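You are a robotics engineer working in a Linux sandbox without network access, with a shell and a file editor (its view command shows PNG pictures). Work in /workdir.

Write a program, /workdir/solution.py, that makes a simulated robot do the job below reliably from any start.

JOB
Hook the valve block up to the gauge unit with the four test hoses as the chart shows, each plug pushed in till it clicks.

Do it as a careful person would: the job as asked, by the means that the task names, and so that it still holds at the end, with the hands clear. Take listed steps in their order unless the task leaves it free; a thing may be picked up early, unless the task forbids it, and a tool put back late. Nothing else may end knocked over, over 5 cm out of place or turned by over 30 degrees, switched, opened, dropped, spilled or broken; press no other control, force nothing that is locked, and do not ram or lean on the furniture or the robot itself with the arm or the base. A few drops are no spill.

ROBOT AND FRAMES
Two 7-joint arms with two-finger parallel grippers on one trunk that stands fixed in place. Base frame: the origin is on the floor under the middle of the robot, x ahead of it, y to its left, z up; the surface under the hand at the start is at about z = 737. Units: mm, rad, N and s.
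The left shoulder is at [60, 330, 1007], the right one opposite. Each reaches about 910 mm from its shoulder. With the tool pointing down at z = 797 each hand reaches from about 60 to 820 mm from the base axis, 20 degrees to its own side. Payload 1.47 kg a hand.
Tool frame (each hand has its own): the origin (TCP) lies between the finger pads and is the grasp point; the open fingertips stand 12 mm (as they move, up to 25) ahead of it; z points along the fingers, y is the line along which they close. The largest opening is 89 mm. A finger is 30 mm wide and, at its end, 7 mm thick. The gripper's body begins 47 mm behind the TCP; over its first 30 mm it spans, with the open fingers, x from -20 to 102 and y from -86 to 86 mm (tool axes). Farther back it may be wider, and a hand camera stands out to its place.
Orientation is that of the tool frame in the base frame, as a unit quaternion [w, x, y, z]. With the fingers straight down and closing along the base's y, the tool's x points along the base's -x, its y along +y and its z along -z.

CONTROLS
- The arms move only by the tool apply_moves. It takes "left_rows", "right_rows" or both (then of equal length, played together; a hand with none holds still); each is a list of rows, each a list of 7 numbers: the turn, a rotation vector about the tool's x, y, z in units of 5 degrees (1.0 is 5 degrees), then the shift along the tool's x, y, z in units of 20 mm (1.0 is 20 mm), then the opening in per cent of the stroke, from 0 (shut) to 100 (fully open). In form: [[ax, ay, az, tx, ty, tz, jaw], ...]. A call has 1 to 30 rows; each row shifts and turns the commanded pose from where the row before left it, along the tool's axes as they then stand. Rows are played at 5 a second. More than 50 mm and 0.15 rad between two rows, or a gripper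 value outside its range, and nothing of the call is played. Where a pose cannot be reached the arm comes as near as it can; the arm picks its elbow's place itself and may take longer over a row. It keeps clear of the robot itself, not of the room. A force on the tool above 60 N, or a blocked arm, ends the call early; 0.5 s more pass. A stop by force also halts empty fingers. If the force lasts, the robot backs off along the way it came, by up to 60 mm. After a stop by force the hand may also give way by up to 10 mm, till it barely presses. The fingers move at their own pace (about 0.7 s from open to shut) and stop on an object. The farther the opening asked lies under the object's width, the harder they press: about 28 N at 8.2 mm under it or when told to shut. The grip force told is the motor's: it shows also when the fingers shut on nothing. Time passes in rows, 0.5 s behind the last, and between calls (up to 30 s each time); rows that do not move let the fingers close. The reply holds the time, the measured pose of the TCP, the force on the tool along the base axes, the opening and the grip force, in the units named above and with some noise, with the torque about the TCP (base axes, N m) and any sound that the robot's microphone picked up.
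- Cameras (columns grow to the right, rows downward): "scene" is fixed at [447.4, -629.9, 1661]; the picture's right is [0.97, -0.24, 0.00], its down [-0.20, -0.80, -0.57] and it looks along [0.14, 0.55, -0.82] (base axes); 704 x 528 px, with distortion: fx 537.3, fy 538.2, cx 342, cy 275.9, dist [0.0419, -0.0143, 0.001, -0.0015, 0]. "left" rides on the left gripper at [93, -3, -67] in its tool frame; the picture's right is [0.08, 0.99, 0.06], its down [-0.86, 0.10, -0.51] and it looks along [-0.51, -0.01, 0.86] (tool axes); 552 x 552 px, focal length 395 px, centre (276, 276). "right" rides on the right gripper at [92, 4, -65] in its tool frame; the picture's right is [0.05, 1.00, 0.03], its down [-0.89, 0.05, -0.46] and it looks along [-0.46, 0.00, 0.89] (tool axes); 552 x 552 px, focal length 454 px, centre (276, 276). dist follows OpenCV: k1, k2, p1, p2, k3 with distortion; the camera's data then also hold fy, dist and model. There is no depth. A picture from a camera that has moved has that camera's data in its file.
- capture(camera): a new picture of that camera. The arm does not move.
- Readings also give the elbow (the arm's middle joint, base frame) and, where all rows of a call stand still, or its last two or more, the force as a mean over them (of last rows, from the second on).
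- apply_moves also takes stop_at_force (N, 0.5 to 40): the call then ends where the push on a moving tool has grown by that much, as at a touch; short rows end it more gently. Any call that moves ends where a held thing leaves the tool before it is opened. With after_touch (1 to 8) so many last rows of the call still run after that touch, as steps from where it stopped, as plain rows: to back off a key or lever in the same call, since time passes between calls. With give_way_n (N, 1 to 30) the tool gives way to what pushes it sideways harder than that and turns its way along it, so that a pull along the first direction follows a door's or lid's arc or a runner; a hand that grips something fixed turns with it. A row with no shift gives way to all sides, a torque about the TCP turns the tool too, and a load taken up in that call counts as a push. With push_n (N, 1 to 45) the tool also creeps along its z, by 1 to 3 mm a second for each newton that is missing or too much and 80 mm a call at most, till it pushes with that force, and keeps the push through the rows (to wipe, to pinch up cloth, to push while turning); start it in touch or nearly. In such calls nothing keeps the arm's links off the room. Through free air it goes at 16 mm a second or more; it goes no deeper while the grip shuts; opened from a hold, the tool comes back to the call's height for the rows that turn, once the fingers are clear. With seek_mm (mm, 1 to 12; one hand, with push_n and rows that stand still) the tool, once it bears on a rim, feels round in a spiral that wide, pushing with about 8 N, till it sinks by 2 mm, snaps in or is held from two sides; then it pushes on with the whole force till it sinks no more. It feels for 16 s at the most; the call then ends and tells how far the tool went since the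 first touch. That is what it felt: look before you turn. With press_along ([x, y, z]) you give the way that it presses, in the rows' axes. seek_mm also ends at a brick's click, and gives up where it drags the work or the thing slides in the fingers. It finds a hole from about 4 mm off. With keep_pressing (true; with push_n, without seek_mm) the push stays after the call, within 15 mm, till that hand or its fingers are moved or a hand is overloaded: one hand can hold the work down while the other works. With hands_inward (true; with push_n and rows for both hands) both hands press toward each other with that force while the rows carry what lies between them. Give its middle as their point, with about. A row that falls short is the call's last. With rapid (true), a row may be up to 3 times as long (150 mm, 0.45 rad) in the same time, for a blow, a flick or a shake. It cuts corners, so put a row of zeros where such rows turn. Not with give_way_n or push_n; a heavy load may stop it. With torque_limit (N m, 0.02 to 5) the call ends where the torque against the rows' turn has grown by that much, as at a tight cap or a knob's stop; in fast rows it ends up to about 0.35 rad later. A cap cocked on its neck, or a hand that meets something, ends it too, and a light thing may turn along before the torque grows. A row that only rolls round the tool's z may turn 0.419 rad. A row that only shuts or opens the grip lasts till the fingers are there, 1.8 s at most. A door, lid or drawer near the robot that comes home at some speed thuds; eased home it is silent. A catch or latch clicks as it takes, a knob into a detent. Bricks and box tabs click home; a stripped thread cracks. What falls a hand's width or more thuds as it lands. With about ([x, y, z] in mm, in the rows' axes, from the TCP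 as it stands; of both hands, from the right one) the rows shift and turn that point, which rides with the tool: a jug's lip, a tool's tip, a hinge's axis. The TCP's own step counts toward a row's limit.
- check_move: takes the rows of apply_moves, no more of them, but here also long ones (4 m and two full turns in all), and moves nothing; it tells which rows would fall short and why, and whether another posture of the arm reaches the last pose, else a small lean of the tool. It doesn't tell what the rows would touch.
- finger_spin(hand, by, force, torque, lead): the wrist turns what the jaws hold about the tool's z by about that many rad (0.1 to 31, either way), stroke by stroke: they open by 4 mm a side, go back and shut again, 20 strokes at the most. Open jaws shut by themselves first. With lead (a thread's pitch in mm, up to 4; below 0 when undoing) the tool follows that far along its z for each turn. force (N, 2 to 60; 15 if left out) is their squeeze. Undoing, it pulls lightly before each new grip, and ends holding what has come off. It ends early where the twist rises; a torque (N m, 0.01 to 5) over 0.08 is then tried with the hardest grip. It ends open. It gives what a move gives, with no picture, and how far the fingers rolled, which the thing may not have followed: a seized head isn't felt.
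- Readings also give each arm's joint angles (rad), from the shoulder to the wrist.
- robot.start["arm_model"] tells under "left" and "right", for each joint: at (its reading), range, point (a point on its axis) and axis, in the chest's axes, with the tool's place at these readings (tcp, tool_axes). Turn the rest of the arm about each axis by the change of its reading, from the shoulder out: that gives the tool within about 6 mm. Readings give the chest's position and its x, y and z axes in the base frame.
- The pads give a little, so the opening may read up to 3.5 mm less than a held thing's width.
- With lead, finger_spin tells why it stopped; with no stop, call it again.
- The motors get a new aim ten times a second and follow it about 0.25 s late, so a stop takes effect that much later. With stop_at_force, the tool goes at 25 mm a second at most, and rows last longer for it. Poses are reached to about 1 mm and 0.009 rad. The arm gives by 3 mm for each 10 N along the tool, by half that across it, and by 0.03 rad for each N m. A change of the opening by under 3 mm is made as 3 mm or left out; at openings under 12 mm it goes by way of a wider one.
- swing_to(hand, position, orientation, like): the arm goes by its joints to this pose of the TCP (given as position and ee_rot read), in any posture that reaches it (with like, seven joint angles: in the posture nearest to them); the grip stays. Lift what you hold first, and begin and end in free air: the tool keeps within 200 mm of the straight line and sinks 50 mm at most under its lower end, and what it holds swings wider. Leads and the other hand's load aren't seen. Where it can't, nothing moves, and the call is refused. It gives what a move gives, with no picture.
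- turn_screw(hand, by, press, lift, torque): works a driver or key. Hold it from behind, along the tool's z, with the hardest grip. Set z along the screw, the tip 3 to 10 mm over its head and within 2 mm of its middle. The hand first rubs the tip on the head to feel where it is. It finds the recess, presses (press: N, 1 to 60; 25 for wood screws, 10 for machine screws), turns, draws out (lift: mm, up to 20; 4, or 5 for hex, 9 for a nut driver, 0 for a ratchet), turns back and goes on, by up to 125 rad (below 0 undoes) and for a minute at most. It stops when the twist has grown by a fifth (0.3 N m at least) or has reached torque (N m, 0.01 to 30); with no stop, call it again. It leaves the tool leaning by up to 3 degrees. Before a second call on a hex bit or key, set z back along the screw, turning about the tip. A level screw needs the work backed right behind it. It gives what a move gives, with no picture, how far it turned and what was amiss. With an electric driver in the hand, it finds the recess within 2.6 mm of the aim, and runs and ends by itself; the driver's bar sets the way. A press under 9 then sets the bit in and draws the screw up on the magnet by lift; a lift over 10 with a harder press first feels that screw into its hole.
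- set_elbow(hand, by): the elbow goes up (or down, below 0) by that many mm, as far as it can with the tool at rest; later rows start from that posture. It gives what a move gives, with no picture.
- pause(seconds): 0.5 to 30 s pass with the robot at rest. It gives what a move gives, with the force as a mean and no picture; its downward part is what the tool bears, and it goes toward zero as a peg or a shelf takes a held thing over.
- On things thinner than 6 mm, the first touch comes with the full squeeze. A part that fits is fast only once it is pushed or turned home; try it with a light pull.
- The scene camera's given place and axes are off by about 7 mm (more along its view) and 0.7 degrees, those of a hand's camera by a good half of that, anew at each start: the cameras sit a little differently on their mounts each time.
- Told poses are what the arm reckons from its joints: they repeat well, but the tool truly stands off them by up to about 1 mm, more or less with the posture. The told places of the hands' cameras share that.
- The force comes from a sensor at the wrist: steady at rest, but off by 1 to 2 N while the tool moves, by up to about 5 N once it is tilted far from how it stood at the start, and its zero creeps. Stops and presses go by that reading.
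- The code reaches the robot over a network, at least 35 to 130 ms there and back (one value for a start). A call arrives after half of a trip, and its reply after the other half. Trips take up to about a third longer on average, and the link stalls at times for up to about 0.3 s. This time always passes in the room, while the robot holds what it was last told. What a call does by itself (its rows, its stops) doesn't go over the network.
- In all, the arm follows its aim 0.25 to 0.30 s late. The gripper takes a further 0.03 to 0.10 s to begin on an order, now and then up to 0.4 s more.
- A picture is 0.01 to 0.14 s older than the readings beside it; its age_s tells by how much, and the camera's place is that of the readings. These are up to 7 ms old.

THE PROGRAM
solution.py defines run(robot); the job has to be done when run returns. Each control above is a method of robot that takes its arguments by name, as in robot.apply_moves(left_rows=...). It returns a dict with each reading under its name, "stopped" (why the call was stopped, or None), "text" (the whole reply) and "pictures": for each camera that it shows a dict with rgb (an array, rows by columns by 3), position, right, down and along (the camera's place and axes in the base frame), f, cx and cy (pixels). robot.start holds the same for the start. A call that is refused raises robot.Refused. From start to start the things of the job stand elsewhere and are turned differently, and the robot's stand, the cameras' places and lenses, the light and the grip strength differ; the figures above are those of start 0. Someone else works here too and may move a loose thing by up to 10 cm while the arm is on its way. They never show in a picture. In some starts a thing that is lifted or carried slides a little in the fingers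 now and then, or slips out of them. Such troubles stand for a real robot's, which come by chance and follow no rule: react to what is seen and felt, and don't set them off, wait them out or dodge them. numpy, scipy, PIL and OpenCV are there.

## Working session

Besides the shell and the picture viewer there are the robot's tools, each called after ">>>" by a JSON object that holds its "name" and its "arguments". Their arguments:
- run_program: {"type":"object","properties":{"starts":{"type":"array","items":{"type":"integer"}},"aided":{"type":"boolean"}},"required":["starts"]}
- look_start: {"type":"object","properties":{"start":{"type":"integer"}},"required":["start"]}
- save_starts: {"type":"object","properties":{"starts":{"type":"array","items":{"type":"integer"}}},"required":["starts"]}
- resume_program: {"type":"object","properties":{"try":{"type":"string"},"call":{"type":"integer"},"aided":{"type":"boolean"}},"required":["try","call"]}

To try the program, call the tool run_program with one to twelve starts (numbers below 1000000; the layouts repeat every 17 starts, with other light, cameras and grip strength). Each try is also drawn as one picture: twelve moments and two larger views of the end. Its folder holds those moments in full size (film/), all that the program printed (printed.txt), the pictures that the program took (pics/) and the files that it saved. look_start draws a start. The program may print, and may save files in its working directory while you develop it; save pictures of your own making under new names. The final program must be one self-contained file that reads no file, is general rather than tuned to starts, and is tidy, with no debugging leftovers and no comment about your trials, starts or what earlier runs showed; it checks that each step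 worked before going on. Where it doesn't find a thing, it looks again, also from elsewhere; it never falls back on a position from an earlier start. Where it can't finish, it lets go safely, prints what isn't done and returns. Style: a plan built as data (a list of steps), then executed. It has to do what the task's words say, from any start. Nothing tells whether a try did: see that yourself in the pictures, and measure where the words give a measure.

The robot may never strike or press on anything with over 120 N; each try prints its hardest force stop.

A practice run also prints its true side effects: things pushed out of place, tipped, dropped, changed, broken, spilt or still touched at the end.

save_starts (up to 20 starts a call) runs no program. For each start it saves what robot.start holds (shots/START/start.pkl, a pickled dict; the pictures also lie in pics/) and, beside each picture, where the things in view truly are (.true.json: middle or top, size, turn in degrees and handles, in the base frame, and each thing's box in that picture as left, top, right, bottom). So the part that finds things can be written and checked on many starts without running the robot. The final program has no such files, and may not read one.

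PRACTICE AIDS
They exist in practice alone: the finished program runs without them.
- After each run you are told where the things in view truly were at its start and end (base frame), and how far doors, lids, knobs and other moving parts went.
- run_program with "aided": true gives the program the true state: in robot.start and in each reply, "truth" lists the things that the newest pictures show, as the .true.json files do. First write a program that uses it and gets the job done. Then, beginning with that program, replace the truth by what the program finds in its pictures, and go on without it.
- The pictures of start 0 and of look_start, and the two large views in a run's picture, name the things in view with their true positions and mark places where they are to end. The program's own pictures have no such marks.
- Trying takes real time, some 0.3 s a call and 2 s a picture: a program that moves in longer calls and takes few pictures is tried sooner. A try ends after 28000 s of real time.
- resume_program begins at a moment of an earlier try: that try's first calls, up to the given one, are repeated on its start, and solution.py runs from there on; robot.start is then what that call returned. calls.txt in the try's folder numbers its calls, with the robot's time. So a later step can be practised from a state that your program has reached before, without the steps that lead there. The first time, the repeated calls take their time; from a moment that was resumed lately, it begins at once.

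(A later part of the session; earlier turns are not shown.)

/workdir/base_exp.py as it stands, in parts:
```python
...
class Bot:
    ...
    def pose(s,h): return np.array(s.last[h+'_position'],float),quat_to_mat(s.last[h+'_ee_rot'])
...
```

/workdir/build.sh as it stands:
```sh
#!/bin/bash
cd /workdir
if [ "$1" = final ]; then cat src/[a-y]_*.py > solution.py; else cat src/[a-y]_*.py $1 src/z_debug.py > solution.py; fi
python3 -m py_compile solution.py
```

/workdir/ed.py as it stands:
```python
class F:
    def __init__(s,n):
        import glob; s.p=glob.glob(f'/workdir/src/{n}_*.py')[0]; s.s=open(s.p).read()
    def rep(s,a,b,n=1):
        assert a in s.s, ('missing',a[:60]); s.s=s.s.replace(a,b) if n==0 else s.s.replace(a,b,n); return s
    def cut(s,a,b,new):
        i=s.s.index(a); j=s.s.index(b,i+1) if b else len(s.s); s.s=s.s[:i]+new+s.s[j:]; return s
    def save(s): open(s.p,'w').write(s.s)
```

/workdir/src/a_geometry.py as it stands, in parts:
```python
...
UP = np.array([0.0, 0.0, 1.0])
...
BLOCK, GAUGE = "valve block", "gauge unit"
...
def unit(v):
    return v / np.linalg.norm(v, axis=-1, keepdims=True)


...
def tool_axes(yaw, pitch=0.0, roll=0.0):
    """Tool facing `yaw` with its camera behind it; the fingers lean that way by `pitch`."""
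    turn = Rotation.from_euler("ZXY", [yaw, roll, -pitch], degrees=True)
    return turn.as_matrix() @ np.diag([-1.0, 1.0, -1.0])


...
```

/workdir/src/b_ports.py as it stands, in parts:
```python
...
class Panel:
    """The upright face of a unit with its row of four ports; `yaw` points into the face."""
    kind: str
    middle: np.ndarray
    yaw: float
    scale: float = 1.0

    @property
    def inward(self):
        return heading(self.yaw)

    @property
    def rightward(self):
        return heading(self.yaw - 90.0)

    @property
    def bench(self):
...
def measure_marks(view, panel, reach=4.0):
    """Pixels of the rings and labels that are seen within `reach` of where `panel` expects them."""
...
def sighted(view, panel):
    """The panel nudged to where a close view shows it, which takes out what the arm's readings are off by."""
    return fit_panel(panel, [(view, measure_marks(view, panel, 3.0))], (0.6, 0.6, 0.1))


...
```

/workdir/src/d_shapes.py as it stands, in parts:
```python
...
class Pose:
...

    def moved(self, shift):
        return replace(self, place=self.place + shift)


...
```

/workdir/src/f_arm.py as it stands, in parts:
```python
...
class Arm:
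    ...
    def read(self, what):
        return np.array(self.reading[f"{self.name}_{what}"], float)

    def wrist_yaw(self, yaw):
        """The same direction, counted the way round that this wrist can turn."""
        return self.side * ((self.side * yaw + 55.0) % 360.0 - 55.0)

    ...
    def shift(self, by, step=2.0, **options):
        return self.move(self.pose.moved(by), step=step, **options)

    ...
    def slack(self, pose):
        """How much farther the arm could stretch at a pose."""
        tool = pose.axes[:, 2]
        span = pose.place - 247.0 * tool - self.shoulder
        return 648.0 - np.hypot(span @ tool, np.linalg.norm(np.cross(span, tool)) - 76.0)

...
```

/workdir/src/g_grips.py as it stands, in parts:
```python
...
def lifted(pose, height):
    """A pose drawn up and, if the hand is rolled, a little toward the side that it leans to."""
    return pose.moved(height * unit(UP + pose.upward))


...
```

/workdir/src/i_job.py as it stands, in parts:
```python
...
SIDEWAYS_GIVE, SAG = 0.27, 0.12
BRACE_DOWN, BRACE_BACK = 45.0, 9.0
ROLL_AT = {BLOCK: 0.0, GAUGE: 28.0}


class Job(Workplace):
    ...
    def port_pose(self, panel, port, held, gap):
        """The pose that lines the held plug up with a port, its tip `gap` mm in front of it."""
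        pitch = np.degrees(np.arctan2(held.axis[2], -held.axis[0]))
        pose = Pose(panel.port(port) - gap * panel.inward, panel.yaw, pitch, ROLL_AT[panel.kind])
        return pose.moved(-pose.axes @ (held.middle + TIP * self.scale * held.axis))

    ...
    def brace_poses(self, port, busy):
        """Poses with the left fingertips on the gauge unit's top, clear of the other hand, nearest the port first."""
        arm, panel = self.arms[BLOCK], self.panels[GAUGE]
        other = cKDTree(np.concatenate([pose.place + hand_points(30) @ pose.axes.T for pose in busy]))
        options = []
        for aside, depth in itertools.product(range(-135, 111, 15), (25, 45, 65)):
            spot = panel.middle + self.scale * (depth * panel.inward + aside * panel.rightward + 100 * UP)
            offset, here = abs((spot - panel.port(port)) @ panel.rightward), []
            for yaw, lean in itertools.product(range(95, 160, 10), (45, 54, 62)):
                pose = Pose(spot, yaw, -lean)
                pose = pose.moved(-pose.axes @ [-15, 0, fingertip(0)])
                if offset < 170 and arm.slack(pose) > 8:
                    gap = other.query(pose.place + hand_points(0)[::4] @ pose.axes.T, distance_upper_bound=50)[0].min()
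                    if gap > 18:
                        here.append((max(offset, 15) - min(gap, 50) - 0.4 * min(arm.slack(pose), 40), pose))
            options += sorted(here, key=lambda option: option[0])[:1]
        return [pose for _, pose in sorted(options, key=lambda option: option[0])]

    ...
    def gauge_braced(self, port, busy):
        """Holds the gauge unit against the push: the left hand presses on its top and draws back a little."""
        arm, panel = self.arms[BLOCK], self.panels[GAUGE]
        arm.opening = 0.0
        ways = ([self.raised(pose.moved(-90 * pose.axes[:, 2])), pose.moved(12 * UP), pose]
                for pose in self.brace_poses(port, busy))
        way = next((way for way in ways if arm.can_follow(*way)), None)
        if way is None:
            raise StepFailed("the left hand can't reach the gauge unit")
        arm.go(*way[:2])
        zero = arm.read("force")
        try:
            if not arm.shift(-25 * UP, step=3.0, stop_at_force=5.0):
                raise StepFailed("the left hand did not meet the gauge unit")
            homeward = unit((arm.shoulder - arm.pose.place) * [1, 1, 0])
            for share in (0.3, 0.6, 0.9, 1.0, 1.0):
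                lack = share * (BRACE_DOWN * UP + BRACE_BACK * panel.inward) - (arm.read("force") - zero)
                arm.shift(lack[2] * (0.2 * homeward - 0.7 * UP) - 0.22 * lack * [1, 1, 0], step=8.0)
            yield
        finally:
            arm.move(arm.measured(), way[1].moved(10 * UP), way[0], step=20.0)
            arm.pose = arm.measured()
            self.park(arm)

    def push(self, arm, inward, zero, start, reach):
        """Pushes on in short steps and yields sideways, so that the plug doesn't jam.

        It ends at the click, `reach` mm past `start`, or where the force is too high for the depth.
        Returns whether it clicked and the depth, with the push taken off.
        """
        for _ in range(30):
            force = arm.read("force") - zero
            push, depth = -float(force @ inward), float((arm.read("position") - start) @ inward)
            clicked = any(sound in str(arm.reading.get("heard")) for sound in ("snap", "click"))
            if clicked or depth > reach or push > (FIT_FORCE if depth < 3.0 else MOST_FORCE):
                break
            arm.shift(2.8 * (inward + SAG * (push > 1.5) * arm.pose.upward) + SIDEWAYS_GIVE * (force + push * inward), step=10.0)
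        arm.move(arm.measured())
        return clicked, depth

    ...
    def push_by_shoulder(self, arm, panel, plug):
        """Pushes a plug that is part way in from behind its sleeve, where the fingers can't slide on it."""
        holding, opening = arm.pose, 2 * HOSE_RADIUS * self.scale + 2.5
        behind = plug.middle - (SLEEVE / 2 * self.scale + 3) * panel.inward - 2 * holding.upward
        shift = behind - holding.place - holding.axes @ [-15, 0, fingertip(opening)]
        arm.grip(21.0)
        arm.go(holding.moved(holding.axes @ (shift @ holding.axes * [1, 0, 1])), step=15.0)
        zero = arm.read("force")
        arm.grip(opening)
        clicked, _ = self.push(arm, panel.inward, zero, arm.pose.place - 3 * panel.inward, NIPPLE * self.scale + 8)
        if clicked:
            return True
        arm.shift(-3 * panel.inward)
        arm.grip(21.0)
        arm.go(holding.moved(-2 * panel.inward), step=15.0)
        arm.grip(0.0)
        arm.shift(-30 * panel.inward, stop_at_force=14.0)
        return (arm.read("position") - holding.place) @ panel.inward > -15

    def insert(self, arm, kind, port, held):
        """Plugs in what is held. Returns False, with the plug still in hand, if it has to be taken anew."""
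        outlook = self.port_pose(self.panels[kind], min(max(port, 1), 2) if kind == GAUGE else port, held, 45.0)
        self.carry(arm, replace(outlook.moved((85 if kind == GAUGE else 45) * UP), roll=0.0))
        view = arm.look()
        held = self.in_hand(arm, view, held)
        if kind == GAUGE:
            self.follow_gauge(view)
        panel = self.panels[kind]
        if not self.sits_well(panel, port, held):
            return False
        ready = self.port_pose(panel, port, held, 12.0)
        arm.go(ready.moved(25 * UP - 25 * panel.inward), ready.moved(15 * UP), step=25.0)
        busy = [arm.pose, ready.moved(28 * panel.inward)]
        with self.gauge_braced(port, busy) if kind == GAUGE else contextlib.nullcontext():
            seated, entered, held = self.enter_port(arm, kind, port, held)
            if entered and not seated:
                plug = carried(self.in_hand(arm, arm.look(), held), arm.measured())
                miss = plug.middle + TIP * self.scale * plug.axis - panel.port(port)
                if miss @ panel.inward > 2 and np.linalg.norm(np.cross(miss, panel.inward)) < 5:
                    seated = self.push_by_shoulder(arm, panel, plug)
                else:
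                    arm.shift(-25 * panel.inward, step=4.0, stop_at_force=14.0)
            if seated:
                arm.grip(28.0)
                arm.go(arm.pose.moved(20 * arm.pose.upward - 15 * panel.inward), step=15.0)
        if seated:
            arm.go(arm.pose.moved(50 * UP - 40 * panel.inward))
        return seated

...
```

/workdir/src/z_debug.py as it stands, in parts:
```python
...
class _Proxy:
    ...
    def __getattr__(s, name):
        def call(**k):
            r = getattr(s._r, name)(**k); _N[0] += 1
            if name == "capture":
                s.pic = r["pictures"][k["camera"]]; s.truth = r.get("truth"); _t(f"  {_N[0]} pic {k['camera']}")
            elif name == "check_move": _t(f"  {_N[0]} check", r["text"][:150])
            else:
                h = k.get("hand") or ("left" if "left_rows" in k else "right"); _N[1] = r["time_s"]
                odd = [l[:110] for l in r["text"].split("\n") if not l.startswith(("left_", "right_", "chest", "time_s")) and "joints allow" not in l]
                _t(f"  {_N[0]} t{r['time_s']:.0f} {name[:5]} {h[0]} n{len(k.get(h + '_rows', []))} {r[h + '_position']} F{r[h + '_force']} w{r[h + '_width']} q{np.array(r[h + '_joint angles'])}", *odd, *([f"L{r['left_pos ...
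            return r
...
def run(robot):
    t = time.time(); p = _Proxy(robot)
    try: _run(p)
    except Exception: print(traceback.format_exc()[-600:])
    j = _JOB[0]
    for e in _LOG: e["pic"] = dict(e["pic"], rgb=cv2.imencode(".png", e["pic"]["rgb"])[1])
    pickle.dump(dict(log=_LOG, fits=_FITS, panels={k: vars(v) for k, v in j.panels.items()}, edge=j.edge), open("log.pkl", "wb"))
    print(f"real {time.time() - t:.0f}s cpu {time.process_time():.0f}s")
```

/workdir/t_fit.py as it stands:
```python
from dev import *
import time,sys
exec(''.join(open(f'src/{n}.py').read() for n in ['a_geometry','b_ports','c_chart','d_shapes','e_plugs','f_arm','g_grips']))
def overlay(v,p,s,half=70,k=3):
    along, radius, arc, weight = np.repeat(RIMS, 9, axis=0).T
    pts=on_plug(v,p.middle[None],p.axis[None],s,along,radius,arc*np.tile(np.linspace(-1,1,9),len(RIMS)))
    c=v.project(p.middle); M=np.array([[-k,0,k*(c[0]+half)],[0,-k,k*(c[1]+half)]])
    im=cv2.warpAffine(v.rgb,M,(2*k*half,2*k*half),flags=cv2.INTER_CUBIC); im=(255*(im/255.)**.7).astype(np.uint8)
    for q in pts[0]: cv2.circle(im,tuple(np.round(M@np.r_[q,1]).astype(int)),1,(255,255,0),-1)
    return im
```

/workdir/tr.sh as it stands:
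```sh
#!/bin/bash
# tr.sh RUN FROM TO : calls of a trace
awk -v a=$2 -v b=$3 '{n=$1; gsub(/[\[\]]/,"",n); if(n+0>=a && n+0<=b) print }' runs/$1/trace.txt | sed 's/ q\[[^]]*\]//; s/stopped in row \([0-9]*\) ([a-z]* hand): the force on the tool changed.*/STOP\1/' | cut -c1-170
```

View /workdir/runs/014_start7/film.png

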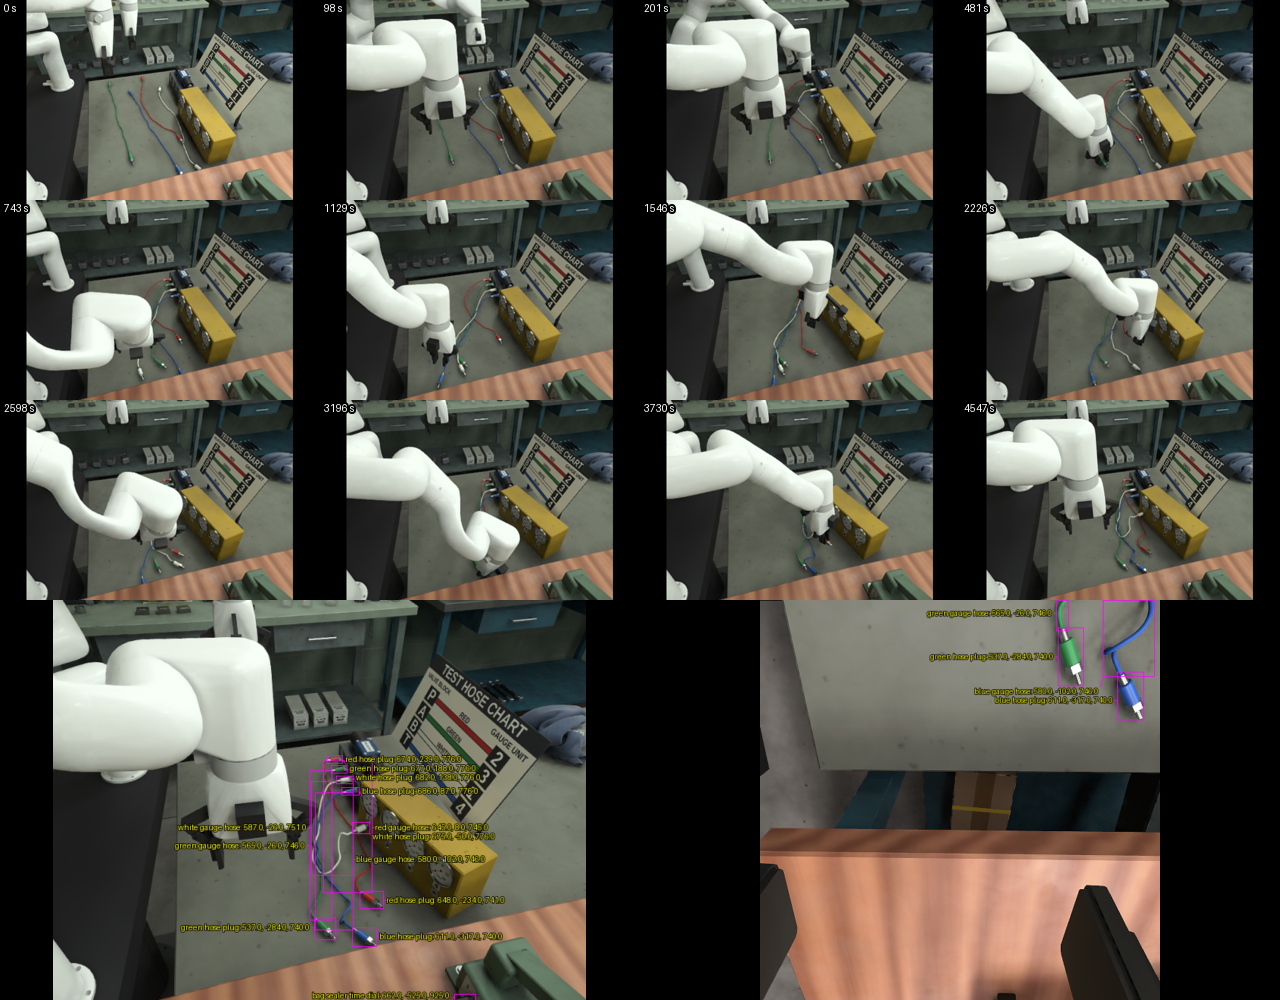

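```bash
cd /workdir && cat > e1.py <<'E'
from ed import F
f=F('i')
f.rep('''BRACE_DOWN, BRACE_BACK = 45.0, 9.0
ROLL_AT = {BLOCK: 0.0, GAUGE: 28.0}
''','''BRACE_DEPTH, BRACE_PULL = 28.0, 6.0
''')
f.rep("panel.yaw, pitch, ROLL_AT[panel.kind])","panel.yaw, pitch)")
f.rep("range(95, 160, 10), (45, 54, 62)","range(85, 150, 10), (45, 54, 62)")
f.rep("here.append((max(offset, 15) - min(gap, 50) - 0.4 * min(arm.slack(pose), 40), pose))",
      "here.append((max(offset, 25) - 1.5 * min(gap, 35) - 0.4 * min(arm.slack(pose), 40), pose))")
f.cut("            for share in (0.3, 0.6, 0.9, 1.0, 1.0):","            yield\n",
'''            for share, sink in ((0.4, 0.4), (0.75, 0.35), (1.0, 0.25), (1.0, 0.0)):
                force = arm.read("force") - zero
                lack = (share * BRACE_PULL * panel.inward - force) * [1, 1, 0]
                arm.shift((force[2] < 35) * sink * BRACE_DEPTH * (0.1 * homeward - UP) - 0.35 * lack, step=8.0)
''')
f.rep('''        for _ in range(30):
            force = arm.read("force") - zero
            push, depth = -float(force @ inward), float((arm.read("position") - start) @ inward)
''','''        start = start - arm.other_hand()
        for _ in range(30):
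            force = arm.read("force") - zero
            push, depth = -float(force @ inward), float((arm.read("position") - arm.other_hand() - start) @ inward)
''')
f.rep('''        Returns whether it clicked and the depth, with the push taken off.
''','''        The depth counts from the other hand, which follows the unit that it holds.
        Returns whether it clicked and the depth, with the push taken off.
''')
f.rep("SAG * (push > 1.5) * arm.pose.upward)","SAG * (push > 1.5) * UP)")
f.rep("- 2 * holding.upward","- 2 * UP")
f.rep("20 * arm.pose.upward - 15","20 * UP - 15")
f.rep("replace(outlook.moved((85 if kind == GAUGE else 45) * UP), roll=0.0)","outlook.moved((85 if kind == GAUGE else 45) * UP)")
f.save()
F('f').rep('''    def wrist_yaw(''','''    def other_hand(self):
        return np.array(self.reading["right_position" if self.name == "left" else "left_position"], float)

    def wrist_yaw(''').save()
F('d').cut("    @property\n    def upward","    def moved","").save()
F('g').rep("unit(UP + pose.upward)","unit(UP - tool_axes(pose.yaw, 0, pose.roll)[:, 2])").save()
F('b').rep("measure_marks(view, panel, 3.0))], (0.6","measure_marks(view, panel, 4.0))], (0.6").save()
z=F('z')
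z.rep('''            r = getattr(s._r, name)(**k); _N[0] += 1
''','''            if _N[1] > globals().get("_CAP", 900): raise RuntimeError("dev time cap")
            r = getattr(s._r, name)(**k); _N[0] += 1
''')
z.rep('''print(traceback.format_exc()[-600:])''','''print("DEV CAP" if _N[1] > globals().get("_CAP", 900) else traceback.format_exc()[-600:])''')
z.rep(''' q{np.array(r[h + '_joint angles'])}"''',''' e{r[h + '_elbow'][2]:.0f} q{np.array(r[h + '_joint angles'])}"''')
z.rep('''and "joints allow" not in l]''','''and "joints allow" not in l and not l.startswith("stops so far")]''')
z.save()
E
python3 e1.py; cat > x_gauge.py <<'E'

_CAP = 420
_plan = plan_connections
def plan_connections(job): return [s for s in _plan(job) if s.arguments[1] == GAUGE]
ROUNDS = 1
E
./build.sh x_gauge.py; cat t_lab.py
```

```text
from t_fit import *
for s,lo,hi in ((2,381,388),(6,345,352),(7,822,830)):
    D=runlog(f'013_start{s}'); P=Panel(**D['panels'][GAUGE])
    for e in D['log']:
        if lo<=e['n']<=hi:
            v=View(e['pic'],e['mount']); t0=time.time(); p=panel_by_labels(v,P)
            print(s,e['n'],p and (p.middle+45*p.inward,p.yaw,len(track_panel(v,p,14.0,(30,.1,2))[1])),[(t['centre'],t['yaw']+90) for t in e['truth'] if t['name']=='gauge unit'],round(time.time()-t0,1))
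```

>>> {"name": "run_program", "arguments": {"starts": [2,7,4,1], "aided": true}}

```text
start 2: the program ran to its end; ended at 299 s after 226 calls; force stops 0; side effects: none; picture: runs/015_start2/film.png
truly, at the start (base frame, mm): red gauge hose middle [580.0, -56.0, 749.0]; red hose plug middle [561.0, 210.0, 752.0], turned 81.0 degrees; red hose plug middle [564.0, -316.0, 752.0], turned 120.0 degrees; green gauge hose middle [459.0, -18.0, 750.0]; green hose plug middle [422.0, 242.0, 752.0], turned 144.0 degrees; green hose plug middle [511.0, -279.0, 753.0], turned 40.0 degrees; white gauge hose middle [617.0, -10.0, 749.0]; white hose plug middle [676.0, 211.0, 753.0], turned 152.0 degrees; white hose plug middle [654.0, -270.0, 752.0], turned 83.0 degrees; blue gauge hose middle [480.0, 16.0, 750.0]; blue hose plug middle [545.0, 276.0, 752.0], turned 64.0 degrees; blue hose plug middle [419.0, -242.0, 752.0], turned 51.0 degrees
truly, at the end (base frame, mm): red gauge hose middle [588.0, -21.0, 755.0]; red hose plug middle [543.0, 230.0, 753.0], turned -2.0 degrees; red hose plug middle [713.0, -116.0, 786.0], turned 116.0 degrees; green gauge hose middle [539.0, -44.0, 757.0]; green hose plug middle [422.0, 187.0, 752.0], turned 136.0 degrees; green hose plug middle [732.0, -181.0, 786.0], turned 109.0 degrees; white gauge hose middle [573.0, 43.0, 755.0]; white hose plug middle [677.0, 215.0, 753.0], turned 146.0 degrees; white hose plug middle [693.0, -50.0, 786.0], turned 114.0 degrees; blue gauge hose middle [572.0, -98.0, 755.0]; blue hose plug middle [508.0, 154.0, 752.0], turned 87.0 degrees; blue hose plug middle [752.0, -247.0, 786.0], turned 115.0 degrees; bag sealer time dial middle [651.0, -548.0, 939.0], turned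 to 120.0 degrees (shut 0.0, open 120.0)
truly, parts that move: bag sealer time dial turns from 0 (shut) to 120 (open) degrees: 120 at the start, 120 to 120 on the way, 120 at the end; bag sealer arm turns from -24 (shut) to 0 (open) degrees: -24 at the start, -24 to -24 on the way, -24 at the end
Not done: the blue hose is not plugged into the valve block.
Not done: the green hose is not plugged into the valve block.
Not done: the red hose is not plugged into the valve block.
Not done: the white hose is not plugged into the valve block.
real 589s cpu 14s

start 7: the program ran to its end; ended at 420 s after 290 calls; force stops 0; side effects: th unit is still touched; th red hose b is still touched; th green hose is still touched; picture: runs/015_start7/film.png
truly, at the start (base frame, mm): red gauge hose middle [533.0, 67.0, 735.0]; red hose plug middle [526.0, 334.0, 740.0], turned 84.0 degrees; red hose plug middle [637.0, -175.0, 740.0], turned 67.0 degrees; green gauge hose middle [364.0, 35.0, 735.0]; green hose plug middle [326.0, 308.0, 740.0], turned 85.0 degrees; green hose plug middle [415.0, -237.0, 740.0], turned 101.0 degrees; white gauge hose middle [637.0, -59.0, 735.0]; white hose plug middle [615.0, 210.0, 740.0], turned 73.0 degrees; white hose plug middle [675.0, -326.0, 740.0], turned 123.0 degrees; blue gauge hose middle [516.0, -61.0, 735.0]; blue hose plug middle [441.0, 206.0, 740.0], turned 106.0 degrees; blue hose plug middle [596.0, -326.0, 740.0], turned 106.0 degrees
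truly, at the end (base frame, mm): red gauge hose middle [533.0, 16.0, 742.0]; red hose plug middle [510.0, 278.0, 740.0], turned 91.0 degrees; red hose plug middle [684.0, -116.0, 777.0], turned 8.0 degrees; green gauge hose middle [622.0, -110.0, 762.0]; green hose plug middle [455.0, -4.0, 740.0], turned -119.0 degrees; green hose plug middle [700.0, -190.0, 776.0], turned 149.0 degrees; white gauge hose middle [619.0, -3.0, 745.0]; white hose plug middle [622.0, 220.0, 741.0], turned 21.0 degrees; white hose plug middle [672.0, -41.0, 776.0], turned 123.0 degrees; blue gauge hose middle [545.0, -98.0, 741.0]; blue hose plug middle [455.0, 160.0, 740.0], turned 105.0 degrees; blue hose plug middle [711.0, -265.0, 776.0], turned 147.0 degrees; gauge unit middle [750.0, -142.0, 808.0], turned -80.0 degrees; bag sealer time dial middle [662.0, -525.0, 925.0], turned to 60.0 degrees (shut 0.0, open 120.0)
truly, parts that move: bag sealer time dial turns from 0 (shut) to 120 (open) degrees: 60 at the start, 60 to 60 on the way, 60 at the end; bag sealer arm turns from -24 (shut) to 0 (open) degrees: -24 at the start, -24 to -24 on the way, -24 at the end
connect('red', 'gauge unit', 1): the gauge unit has moved
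connect('red', 'gauge unit', 1): the gauge unit's ports are not where they were
DEV CAP
real 933s cpu 24s

start 4: the program ran to its end; ended at 319 s after 228 calls; force stops 0; side effects: none; picture: runs/015_start4/film.png
truly, at the start (base frame, mm): red gauge hose middle [606.0, -43.0, 737.0]; red hose plug middle [540.0, 205.0, 741.0], turned 108.0 degrees; red hose plug middle [584.0, -310.0, 741.0], turned 92.0 degrees; green gauge hose middle [507.0, -137.0, 737.0]; green hose plug middle [535.0, 111.0, 741.0], turned 107.0 degrees; green hose plug middle [510.0, -398.0, 741.0], turned 99.0 degrees; white gauge hose middle [634.0, 24.0, 737.0]; white hose plug middle [637.0, 289.0, 741.0], turned 58.0 degrees; white hose plug middle [668.0, -248.0, 741.0], turned 104.0 degrees; blue gauge hose middle [522.0, 14.0, 738.0]; blue hose plug middle [510.0, 288.0, 741.0], turned 97.0 degrees; blue hose plug middle [562.0, -258.0, 741.0], turned 99.0 degrees
truly, at the end (base frame, mm): red gauge hose middle [604.0, -27.0, 744.0]; red hose plug middle [540.0, 207.0, 741.0], turned 108.0 degrees; green gauge hose middle [568.0, -117.0, 746.0]; green hose plug middle [535.0, 112.0, 741.0], turned 114.0 degrees; white gauge hose middle [602.0, 44.0, 744.0]; white hose plug middle [638.0, 295.0, 741.0], turned 72.0 degrees; blue gauge hose middle [583.0, -119.0, 744.0]; blue hose plug middle [511.0, 140.0, 741.0], turned 96.0 degrees
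Not done: the blue hose is not plugged into the valve block.
Not done: the green hose is not plugged into the valve block.
Not done: the red hose is not plugged into the valve block.
Not done: the white hose is not plugged into the valve block.
real 587s cpu 14s

start 1: the program ran to its end; ended at 387 s after 258 calls; force stops 0; side effects: th blue hose b is still touched; th blue hose is still touched; picture: runs/015_start1/film.png
truly, at the start (base frame, mm): red gauge hose middle [586.0, -240.0, 749.0]; red hose plug middle [554.0, 34.0, 753.0], turned 95.0 degrees; red hose plug middle [608.0, -516.0, 753.0], turned 95.0 degrees; green gauge hose middle [426.0, -183.0, 748.0]; green hose plug middle [419.0, 69.0, 753.0], turned -3.0 degrees; green hose plug middle [369.0, -445.0, 753.0], turned 89.0 degrees; white gauge hose middle [618.0, -107.0, 748.0]; white hose plug middle [576.0, 141.0, 753.0], turned 116.0 degrees; white hose plug middle [641.0, -374.0, 753.0], turned 107.0 degrees; blue gauge hose middle [590.0, -209.0, 750.0]; blue hose plug middle [604.0, 26.0, 753.0], turned -68.0 degrees; blue hose plug middle [510.0, -452.0, 753.0], turned 40.0 degrees; gauge unit middle [717.0, -285.0, 820.0], turned -93.0 degrees
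truly, at the end (base frame, mm): red gauge hose middle [492.0, -230.0, 768.0]; red hose plug middle [551.0, -4.0, 753.0], turned -9.0 degrees; red hose plug middle [584.0, -335.0, 789.0], turned 174.0 degrees; green gauge hose middle [432.0, -191.0, 764.0]; green hose plug middle [419.0, 70.0, 753.0], turned 78.0 degrees; green hose plug middle [553.0, -404.0, 789.0], turned -134.0 degrees; white gauge hose middle [561.0, -106.0, 757.0]; white hose plug middle [580.0, 140.0, 753.0], turned 83.0 degrees; white hose plug middle [614.0, -266.0, 789.0], turned 152.0 degrees; blue gauge hose middle [457.0, -303.0, 885.0]; blue hose plug middle [537.0, -148.0, 753.0], turned -29.0 degrees; blue hose plug middle [492.0, -341.0, 1077.0], turned -63.0 degrees; gauge unit middle [621.0, -393.0, 820.0], turned -113.0 degrees; bag sealer time dial middle [579.0, -689.0, 938.0], turned to -0.0 degrees (shut 0.0, open 120.0)
truly, parts that move: bag sealer time dial turns from 0 (shut) to 120 (open) degrees: -0 at the start, -0 to -0 on the way, -0 at the end; bag sealer arm turns from -24 (shut) to 0 (open) degrees: -24 at the start, -24 to -24 on the way, -24 at the end
connect('blue', 'gauge unit', 3): the right hand fell short of its aim (None)
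connect('blue', 'gauge unit', 3): the gauge unit has moved
connect('blue', 'gauge unit', 3): the gauge unit was not found
Not done: the blue hose is not plugged into the gauge unit.
Not done: the blue hose is not plugged into the valve block.
Not done: the green hose is not plugged into the gauge unit.
Not done: the green hose is not plugged into the valve block.
Not done: the red hose is not plugged into the gauge unit.
Not done: the red hose is not plugged into the valve block.
Not done: the white hose is not plugged into the gauge unit.
Not done: the white hose is not plugged into the valve block.
real 950s cpu 24s
```

```bash
cd /workdir && sed -i 's/ | cut -c1-170/ | sed "s\/ apply\/\/; s\/, \/ \/g" | cut -c1-170/' tr.sh; grep -E "follow_gauge|== push|>> connect|calibrate" runs/015_start2/trace.txt | cut -c1-90;  ./tr.sh 015_start2 192 222 | grep -v "^\["; grep brace_poses runs/015_start2/trace.txt | cut -c1-75
```

```text
[14] == calibrate (Panel([693.2 141.  786.2] y3.8 s0.952) [-0.1 -0.1  0.1 -1.2 -3.2  0.4] 
[28] == calibrate (Panel([ 719.9 -146.8  786.2] y12.8 s0.954) [ 0.1 -0.1  0.1 -2.  -0.4  9
[36] >> connect (# white gauge unit 0)
[69] == push (True 13.35)
[75] >> connect (# red gauge unit 1)
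[101] == push (False 1.66)
[115] == push (True 13.72)
[121] >> connect (# green gauge unit 2)
[153] == push (True 13.83)
[159] >> connect (# blue gauge unit 3)
[186] == push (False 1.38)
[201] == push (False 15.49)
[215] == push (True 17.66)
[215] == push_by_shoulder True
  192 t259 r n1 [712.3 -255.7 806.9] F[-2.8 -0.3 -0.6] w13.3 e1176 L[768.3 -164.2 906.7][5.2 0.3 21.4]
  193 t260 r n1 [713.6 -255.2 807.0] F[-6.3 -1.0 -0.6] w13.3 e1174 L[768.3 -164.2 906.7][5.5 0.2 21.2]
  194 t261 r n1 [714.8 -254.8 807.1] F[-4.0 0.0 -3.2] w13.3 e1172 L[768.3 -164.2 906.7][3.3 1.7 22.1]
  195 t262 r n1 [717.4 -254.2 806.9] F[-11.7 -2.4 1.9] w13.3 e1170 L[768.3 -164.2 906.7][6.1 0.1 21.2]
  196 t262 r n1 [719.0 -253.7 807.0] F[-11.9 -3.7 1.4] w13.3 e1169 L[768.7 -163.9 906.7][6.2 0.1 21.2]
  197 t263 r n1 [721.4 -253.2 807.2] F[-12.9 -3.4 0.3] w13.3 e1167 L[769.6 -163.4 906.7][8.3 -0.1 21.1]
  198 t264 r n1 [724.0 -252.7 807.2] F[-14.2 -3.6 0.7] w13.3 e1164 L[770.1 -162.6 906.7][8.8 0.4 20.7]
  199 t265 r n1 [726.7 -251.8 807.7] F[-12.5 -3.5 -0.8] w13.3 e1162 L[769.9 -162.3 906.7][7.5 1.6 21.2]
  200 t266 r n1 [729.1 -251.7 807.8] F[-13.3 -4.1 -0.3] w13.3 e1160 L[770.7 -162.0 906.7][8.6 1.3 21.0]
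  201 t267 r n1 [728.2 -252.0 807.9] F[0.3 0.1 1.1] w13.3 e1162 L[770.7 -162.0 906.7][8.3 1.5 21.2]
  202 pic right
  203 t269 r n3 [727.9 -251.9 806.7] F[0.0 -0.5 -0.2] w21.1 e1160 L[770.7 -162.0 906.7][8.1 1.5 21.2]
  204 t271 r n3 [702.3 -258.4 806.9] F[0.1 -0.6 -0.2] w21.1 e1181 L[770.7 -162.0 906.7][8.1 1.7 21.2]
  205 t272 r n3 [703.2 -258.0 807.2] F[-0.1 -0.5 -0.3] w6.5 e1181 L[770.7 -162.0 906.7][8.2 1.5 21.2]
  206 t273 r n1 [705.3 -257.9 807.6] F[-0.1 -0.4 -0.1] w6.5 e1179 L[770.7 -162.0 906.7][8.2 1.6 21.2]
  207 t274 r n1 [707.2 -256.9 806.9] F[-2.6 -0.8 0.5] w6.1 e1177 L[770.7 -162.0 906.7][8.2 1.5 21.1]
  208 t275 r n1 [707.6 -257.2 806.5] F[-9.0 -1.9 0.4] w6.1 e1175 L[770.7 -162.0 906.7][9.1 1.1 20.8]
  209 t275 r n1 [707.9 -257.3 806.2] F[-13.5 -3.1 1.2] w6.1 e1174 L[770.7 -162.0 906.7][9.0 1.2 20.9]
  210 t276 r n1 [709.0 -257.2 806.3] F[-18.7 -4.4 2.5] w6.1 e1172 L[770.6 -161.9 906.7][9.1 1.2 20.6]
  211 t277 r n1 [709.3 -257.2 806.4] F[-25.1 -6.2 4.0] w6.1 e1171 L[770.6 -161.9 906.7][9.7 0.9 20.6]
  212 t278 r n1 [709.4 -257.1 806.6] F[-28.8 -7.4 4.5] w6.1 e1170 L[770.6 -161.9 906.7][9.6 1.1 20.7]
  213 t279 r n1 [711.9 -256.8 806.8] F[-30.5 -8.3 4.0] w6.1 e1167 L[769.2 -161.8 907.1][5.6 3.0 21.7]
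  214 t280 r n1 [716.5 -256.4 808.9] F[-26.5 -8.0 2.3] w6.1 e1165 heard: snap L[768.8 -162.0 907.2][4.3 3.1 21.8]
  215 t280 r n1 [714.8 -257.0 809.4] F[-2.6 -0.8 1.0] w6.5 e1166 L[769.0 -162.2 906.8][3.9 3.2 21.9]
  216 t282 r n3 [715.5 -256.7 808.8] F[-0.1 -0.4 -0.4] w28.6 e1166 L[769.0 -162.2 906.8][4.0 3.0 22.0]
  217 t283 r n3 [700.9 -261.1 828.7] F[0.0 -0.3 -0.1] w28.6 e1185 L[769.0 -162.2 906.8][4.0 3.1 21.9]
  218 t285 l n9 [722.5 -100.9 960.0] F[-0.3 0.2 0.8] w0.0 e1194
  219 t286 l n1 [722.6 -100.8 961.1] F[-0.3 0.2 0.8] w0.0 e1194
  220 t290 l n14 [420.2 330.6 1128.9] F[-0.7 0.2 0.1] w88.7 e1295
  221 t291 r n3 [661.6 -270.5 878.5] F[0.1 -0.4 -0.2] w28.6 e1229
  222 t293 r n7 [617.2 -157.0 1054.0] F[-0.3 -0.3 0.0] w88.7 e1220
[50] == brace_poses (Pose([750.8   6.9 906.2] [ 95. -62.   0.]) Pose([753.9
[88] == brace_poses (Pose([764.  -63.4 906.2] [105. -62.   0.]) Pose([760.8
[134] == brace_poses (Pose([ 773.4 -105.1  906.3] [115. -62.   0.]) Pose([ 
[172] == brace_poses (Pose([ 768.3 -165.7  906.3] [125. -62.   0.]) Pose([ 
```

View /workdir/runs/015_start1/film.png

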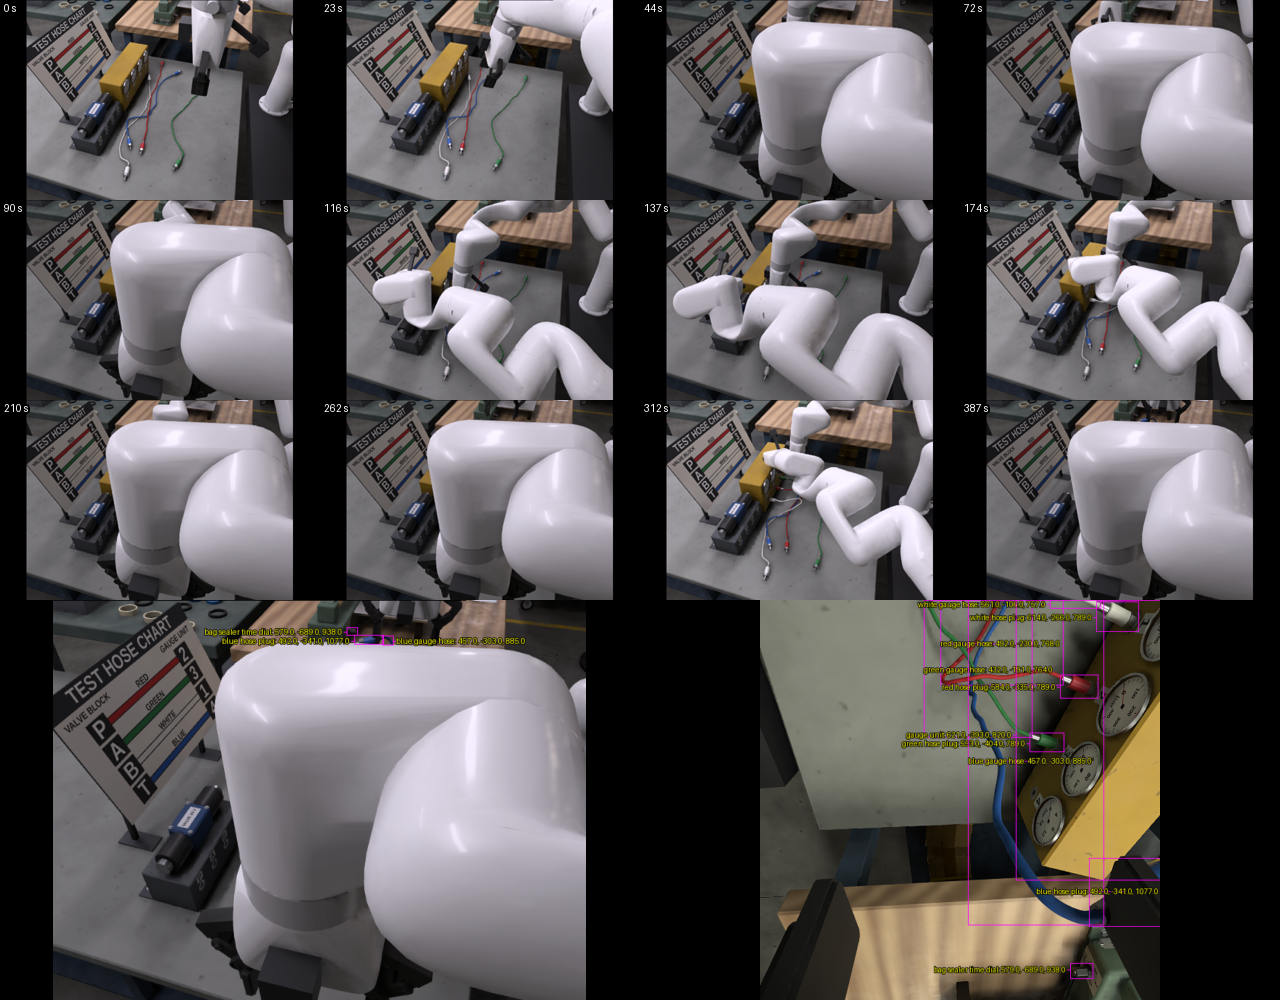

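```bash
cd /workdir && grep -E "== push|>> connect|brace_poses|sighted" runs/015_start1/trace.txt | cut -c1-80;  ./tr.sh 015_start1 205 258 | cut -c1-150
```

```text
[43] >> connect (# white gauge unit 0)
[72] == brace_poses (Pose([ 744.2 -129.8  919.5] [ 95. -62.   0.]))
[80] == sighted Panel([ 669.1 -282.3  790.2] y-3.3 s1.053)
[91] == push (True 13.02)
[97] >> connect (# green gauge unit 2)
[110] == brace_poses (Pose([ 711.8 -240.2  919.6] [115. -62.   0.]) Pose([ 690.8
[118] == sighted Panel([ 669.  -281.9  790.1] y-3.2 s1.053)
[128] == push (True 12.82)
[134] >> connect (# red gauge unit 1)
[147] == brace_poses (Pose([ 717.8 -176.2  919.6] [105. -62.   0.]) Pose([ 738.8
[155] == sighted Panel([ 669.  -282.   790.1] y-3.3 s1.053)
[166] == push (True 13.43)
[172] >> connect (# blue gauge unit 3)
[185] == brace_poses (Pose([ 685.4 -302.9  919.7] [125. -62.   0.]) Pose([ 684.4
[193] == sighted Panel([ 669.2 -281.8  790. ] y-3.2 s1.053)
[205] == push (False 17.14)
[218] == push (False 19.87)
[223] == push_by_shoulder False
[232] >> connect (# blue gauge unit 3)
[238] >> connect (# blue gauge unit 3)
  205 t305 r n1 [638.6 -394.3 810.2] F[-0.1 -0.5 -1.7] w15.0 e1153 L[687.4 -299.2 919.7][5.4 -0.3 18.5]
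[205] == push (False 17.14)
[205] == enter_port (False True Plug(blue [-4.9 -0.1 20.2] ax[-99.   0.  14.] s0.82))
  206 pic right
[206] == in_hand Plug(blue [-5.2 -0.4 20.5] ax[-99.   0.  14.] s0.86)
  207 t307 r n3 [638.3 -394.2 810.5] F[-0.5 0.1 -0.1] w21.1 e1154 L[687.4 -299.2 919.7][5.7 -0.5 18.5]
  208 t308 r n3 [612.8 -393.2 811.0] F[-0.3 0.2 -0.1] w21.1 e1164 L[687.4 -299.2 919.7][5.8 -0.7 18.3]
  209 t310 r n3 [612.6 -393.0 811.3] F[-0.1 0.1 -0.2] w6.8 e1165 L[687.4 -299.2 919.7][5.8 -0.6 18.5]
  210 t311 r n1 [615.2 -392.9 811.3] F[-0.9 0.0 0.0] w6.8 e1163 L[687.4 -299.2 919.7][5.8 -0.9 18.5]
  211 t311 r n1 [615.9 -393.0 810.0] F[-5.4 0.1 0.9] w6.8 e1162 L[687.4 -299.2 919.7][6.1 -1.0 18.3]
  212 t312 r n1 [616.2 -393.1 809.9] F[-10.1 0.4 0.6] w6.8 e1161 L[687.4 -299.2 919.7][6.2 -1.1 18.2]
  213 t313 r n1 [618.8 -393.7 809.9] F[-10.9 0.4 0.8] w6.8 e1160 L[687.3 -299.1 919.7][6.0 -0.4 18.5]
  214 t314 r n1 [622.2 -394.1 810.7] F[-10.6 0.1 -0.1] w6.8 e1159 L[687.2 -299.0 919.8][5.4 -0.1 18.4]
  215 t315 r n1 [624.8 -394.5 810.5] F[-10.1 -0.3 -0.2] w6.8 e1158 L[687.3 -299.0 919.7][5.2 0.0 18.4]
  216 t316 r n1 [627.5 -395.1 810.9] F[-11.2 0.2 0.1] w6.8 e1157 L[687.5 -299.1 919.7][6.3 -0.7 18.2]
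  217 t316 r n1 [629.5 -395.9 811.7] F[-11.2 -0.2 -0.1] w6.8 e1156 L[687.4 -299.0 919.7][6.0 -0.2 18.6]
  218 t317 r n1 [629.0 -396.1 812.0] F[-0.2 0.0 -0.5] w6.8 e1156 L[687.4 -299.0 919.7][5.2 0.6 18.4]
[218] == push (False 19.87)
  219 t319 r n2 [626.8 -396.2 811.1] F[0.2 0.1 0.2] w6.8 e1157 L[687.4 -299.0 919.7][5.2 -0.1 18.5]
  220 t320 r n3 [626.5 -396.1 811.4] F[-0.2 0.2 0.0] w20.7 e1157 L[687.4 -299.0 919.7][5.2 0.1 18.7]
  221 t321 r n2 [636.6 -394.0 809.2] F[-0.4 0.5 -0.2] w20.7 e1154 L[687.4 -299.0 919.7][5.4 0.1 18.6]
  222 t323 r n3 [636.1 -396.5 809.2] F[-0.8 -2.3 0.0] w15.0 e1153 L[687.4 -299.0 919.7][5.4 -0.1 18.6]
  223 t327 r n15 [607.5 -392.7 809.5] F[3.2 0.0 -0.1] w3.1 e1165 L[682.7 -302.3 919.7][-3.7 2.4 20.1]
[223] == push_by_shoulder False
  224 t329 l n9 [638.8 -238.5 962.6] F[1.7 -0.6 -2.1] w0.0 e1168
  225 t330 l n1 [640.1 -237.8 962.7] F[2.1 -0.1 -1.6] w0.0 e1168
  226 t334 l n16 [421.0 330.3 1095.8] F[0.4 -0.6 -0.6] w88.7 e1298
[226] == insert False
[226] == free_place Pose([ 482.3 -439.2  772.1] [-140.    9.    0.])
[226] >> lay_down (# right Pose([ 482.3 -439.2  772.1] [-140.    9.    0.]) Grip(Pose([ 522.5 -437.6  772. ] [-132.    9.    0.]) w28 b0 DIRECT c0))
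  227 t339 r n19 [484.1 -436.7 817.0] F[0.9 4.9 -0.7] w3.7 e1267
[227] !! lay_down StepFailed('the right hand fell short of its aim (None)')
[227] !! connect StepFailed('the right hand fell short of its aim (None)')
  228 t340 r n10 [482.6 -436.3 814.1] F[-3.3 0.7 -4.2] w3.1 e1269 STOP2
  229 t342 r n3 [484.4 -434.3 816.1] F[0.3 3.7 1.9] w27.9 e1270
  230 t343 r n4 [486.4 -437.9 965.5] F[-0.2 0.7 -0.5] w28.6 e1295
  231 t346 r n8 [427.7 -331.7 1099.2] F[0.1 0.5 -1.1] w88.7 e1261
  232 t347 swing r n0 [420.6 -330.2 1094.6] F[-0.5 0.5 -0.7] w88.7 e1272
[232] >> connect (# blue gauge unit 3)
  233 t348 r n4 [498.4 -314.1 1114.5] F[-0.9 0.1 -2.2] w88.7 e1283
  234 pic right
  235 t351 r n7 [528.0 -159.6 964.0] F[-0.5 0.2 -1.9] w88.7 e1288
  236 pic right
[236] == examine (Plug(blue [ 533.  -157.   752.6] ax[42. 91.  0.] s0.98) #236)
[236] !! connect StepFailed('the gauge unit has moved')
  237 t352 r n1 [527.9 -159.5 964.1] F[-0.5 0.1 -1.9] w88.7 e1289
  238 t354 r n7 [419.6 -330.2 1094.9] F[-0.2 0.6 -0.8] w88.7 e1270
[238] >> connect (# blue gauge unit 3)
[238] >> find_gauge (#)
  239 t358 r n16 [458.6 -149.2 962.5] F[-0.9 -0.4 0.0] w88.7 e1283
  240 pic right
  241 t361 r n5 [439.5 -269.6 961.8] F[-0.8 -0.2 0.2] w88.7 e1223
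  242 pic right
  243 t365 r n7 [438.6 -30.7 963.1] F[-0.7 -0.7 0.2] w88.7 e1302
  244 pic right
  245 t368 r n5 [379.7 -150.3 962.6] F[-0.8 -0.6 0.6] w88.7 e1252
  246 pic right
  247 t371 r n5 [500.0 -200.3 962.8] F[-0.8 -0.5 0.0] w88.7 e1276
  248 pic right
[248] !! find_gauge StepFailed('the gauge unit was not found')
[248] !! connect StepFailed('the gauge unit was not found')
  249 t373 r n1 [499.7 -200.1 965.1] F[-0.7 -0.2 0.1] w88.7 e1275
  250 t376 r n14 [418.3 -330.0 1095.3] F[-0.2 0.8 -1.1] w88.7 e1268
[250] >> inspect (# gauge unit)
  251 t379 r n12 [600.9 -275.8 1060.9] F[-0.4 0.4 -0.7] w88.7 e1224
  252 pic right
[252] == seated? Plug(green [ 653.3 -319.5  790. ] ax[100.  -7.  -0.] s0.15) [ 9.3 -1.2  0. ]
[252] == seated? Plug(red [ 636.  -239.8  789.9] ax[100.  -5.  -0.] s0.35) [-12.3   2.8  -0.1]
[252] == seated? Plug(white [ 653.2 -164.8  790. ] ax[100.  -6.  -0.] s0.06) [0.7 2.1 0. ]
  253 t382 r n8 [580.4 -226.7 1066.3] F[-0.3 0.2 -1.5] w88.7 e1253
  254 pic right
[254] == seated? Plug(green [ 636.6 -315.4  789.9] ax[100.  -6.   0.] s0.37) [-7.3  2.9 -0.1]
[254] == seated? Plug(red [ 659.2 -244.8  790. ] ax[100.  -5.   0.] s0.24) [11.  -2.2  0. ]
[254] == seated? Plug(white [ 651.8 -168.   790. ] ax[100.  -6.   0.] s0.04) [-0.7 -1.1 -0. ]
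  255 t384 r n6 [573.2 -249.8 1072.3] F[-0.4 0.2 -2.0] w88.7 e1279
  256 pic right
[256] == seated? Plug(green [ 646.5 -321.9  790. ] ax[100.  -7.   0.] s0.21) [ 2.6 -3.6  0.1]
[256] == seated? Plug(red [ 642.1 -236.8  789.9] ax[ 99. -12.   0.] s0.28) [-6.2  5.8 -0.1]
[256] == seated? Plug(white [ 652.3 -168.9  790. ] ax[100.  -6.  -0.] s0.03) [-0.2 -1.9  0. ]
[256] >> inspect (# valve block)
  257 t385 r n1 [573.3 -249.8 1072.3] F[-0.5 -0.1 -1.7] w88.7 e1278
  258 t387 r n5 [419.4 -330.8 1096.0] F[0.0 0.2 -0.5] w88.7 e1271
```

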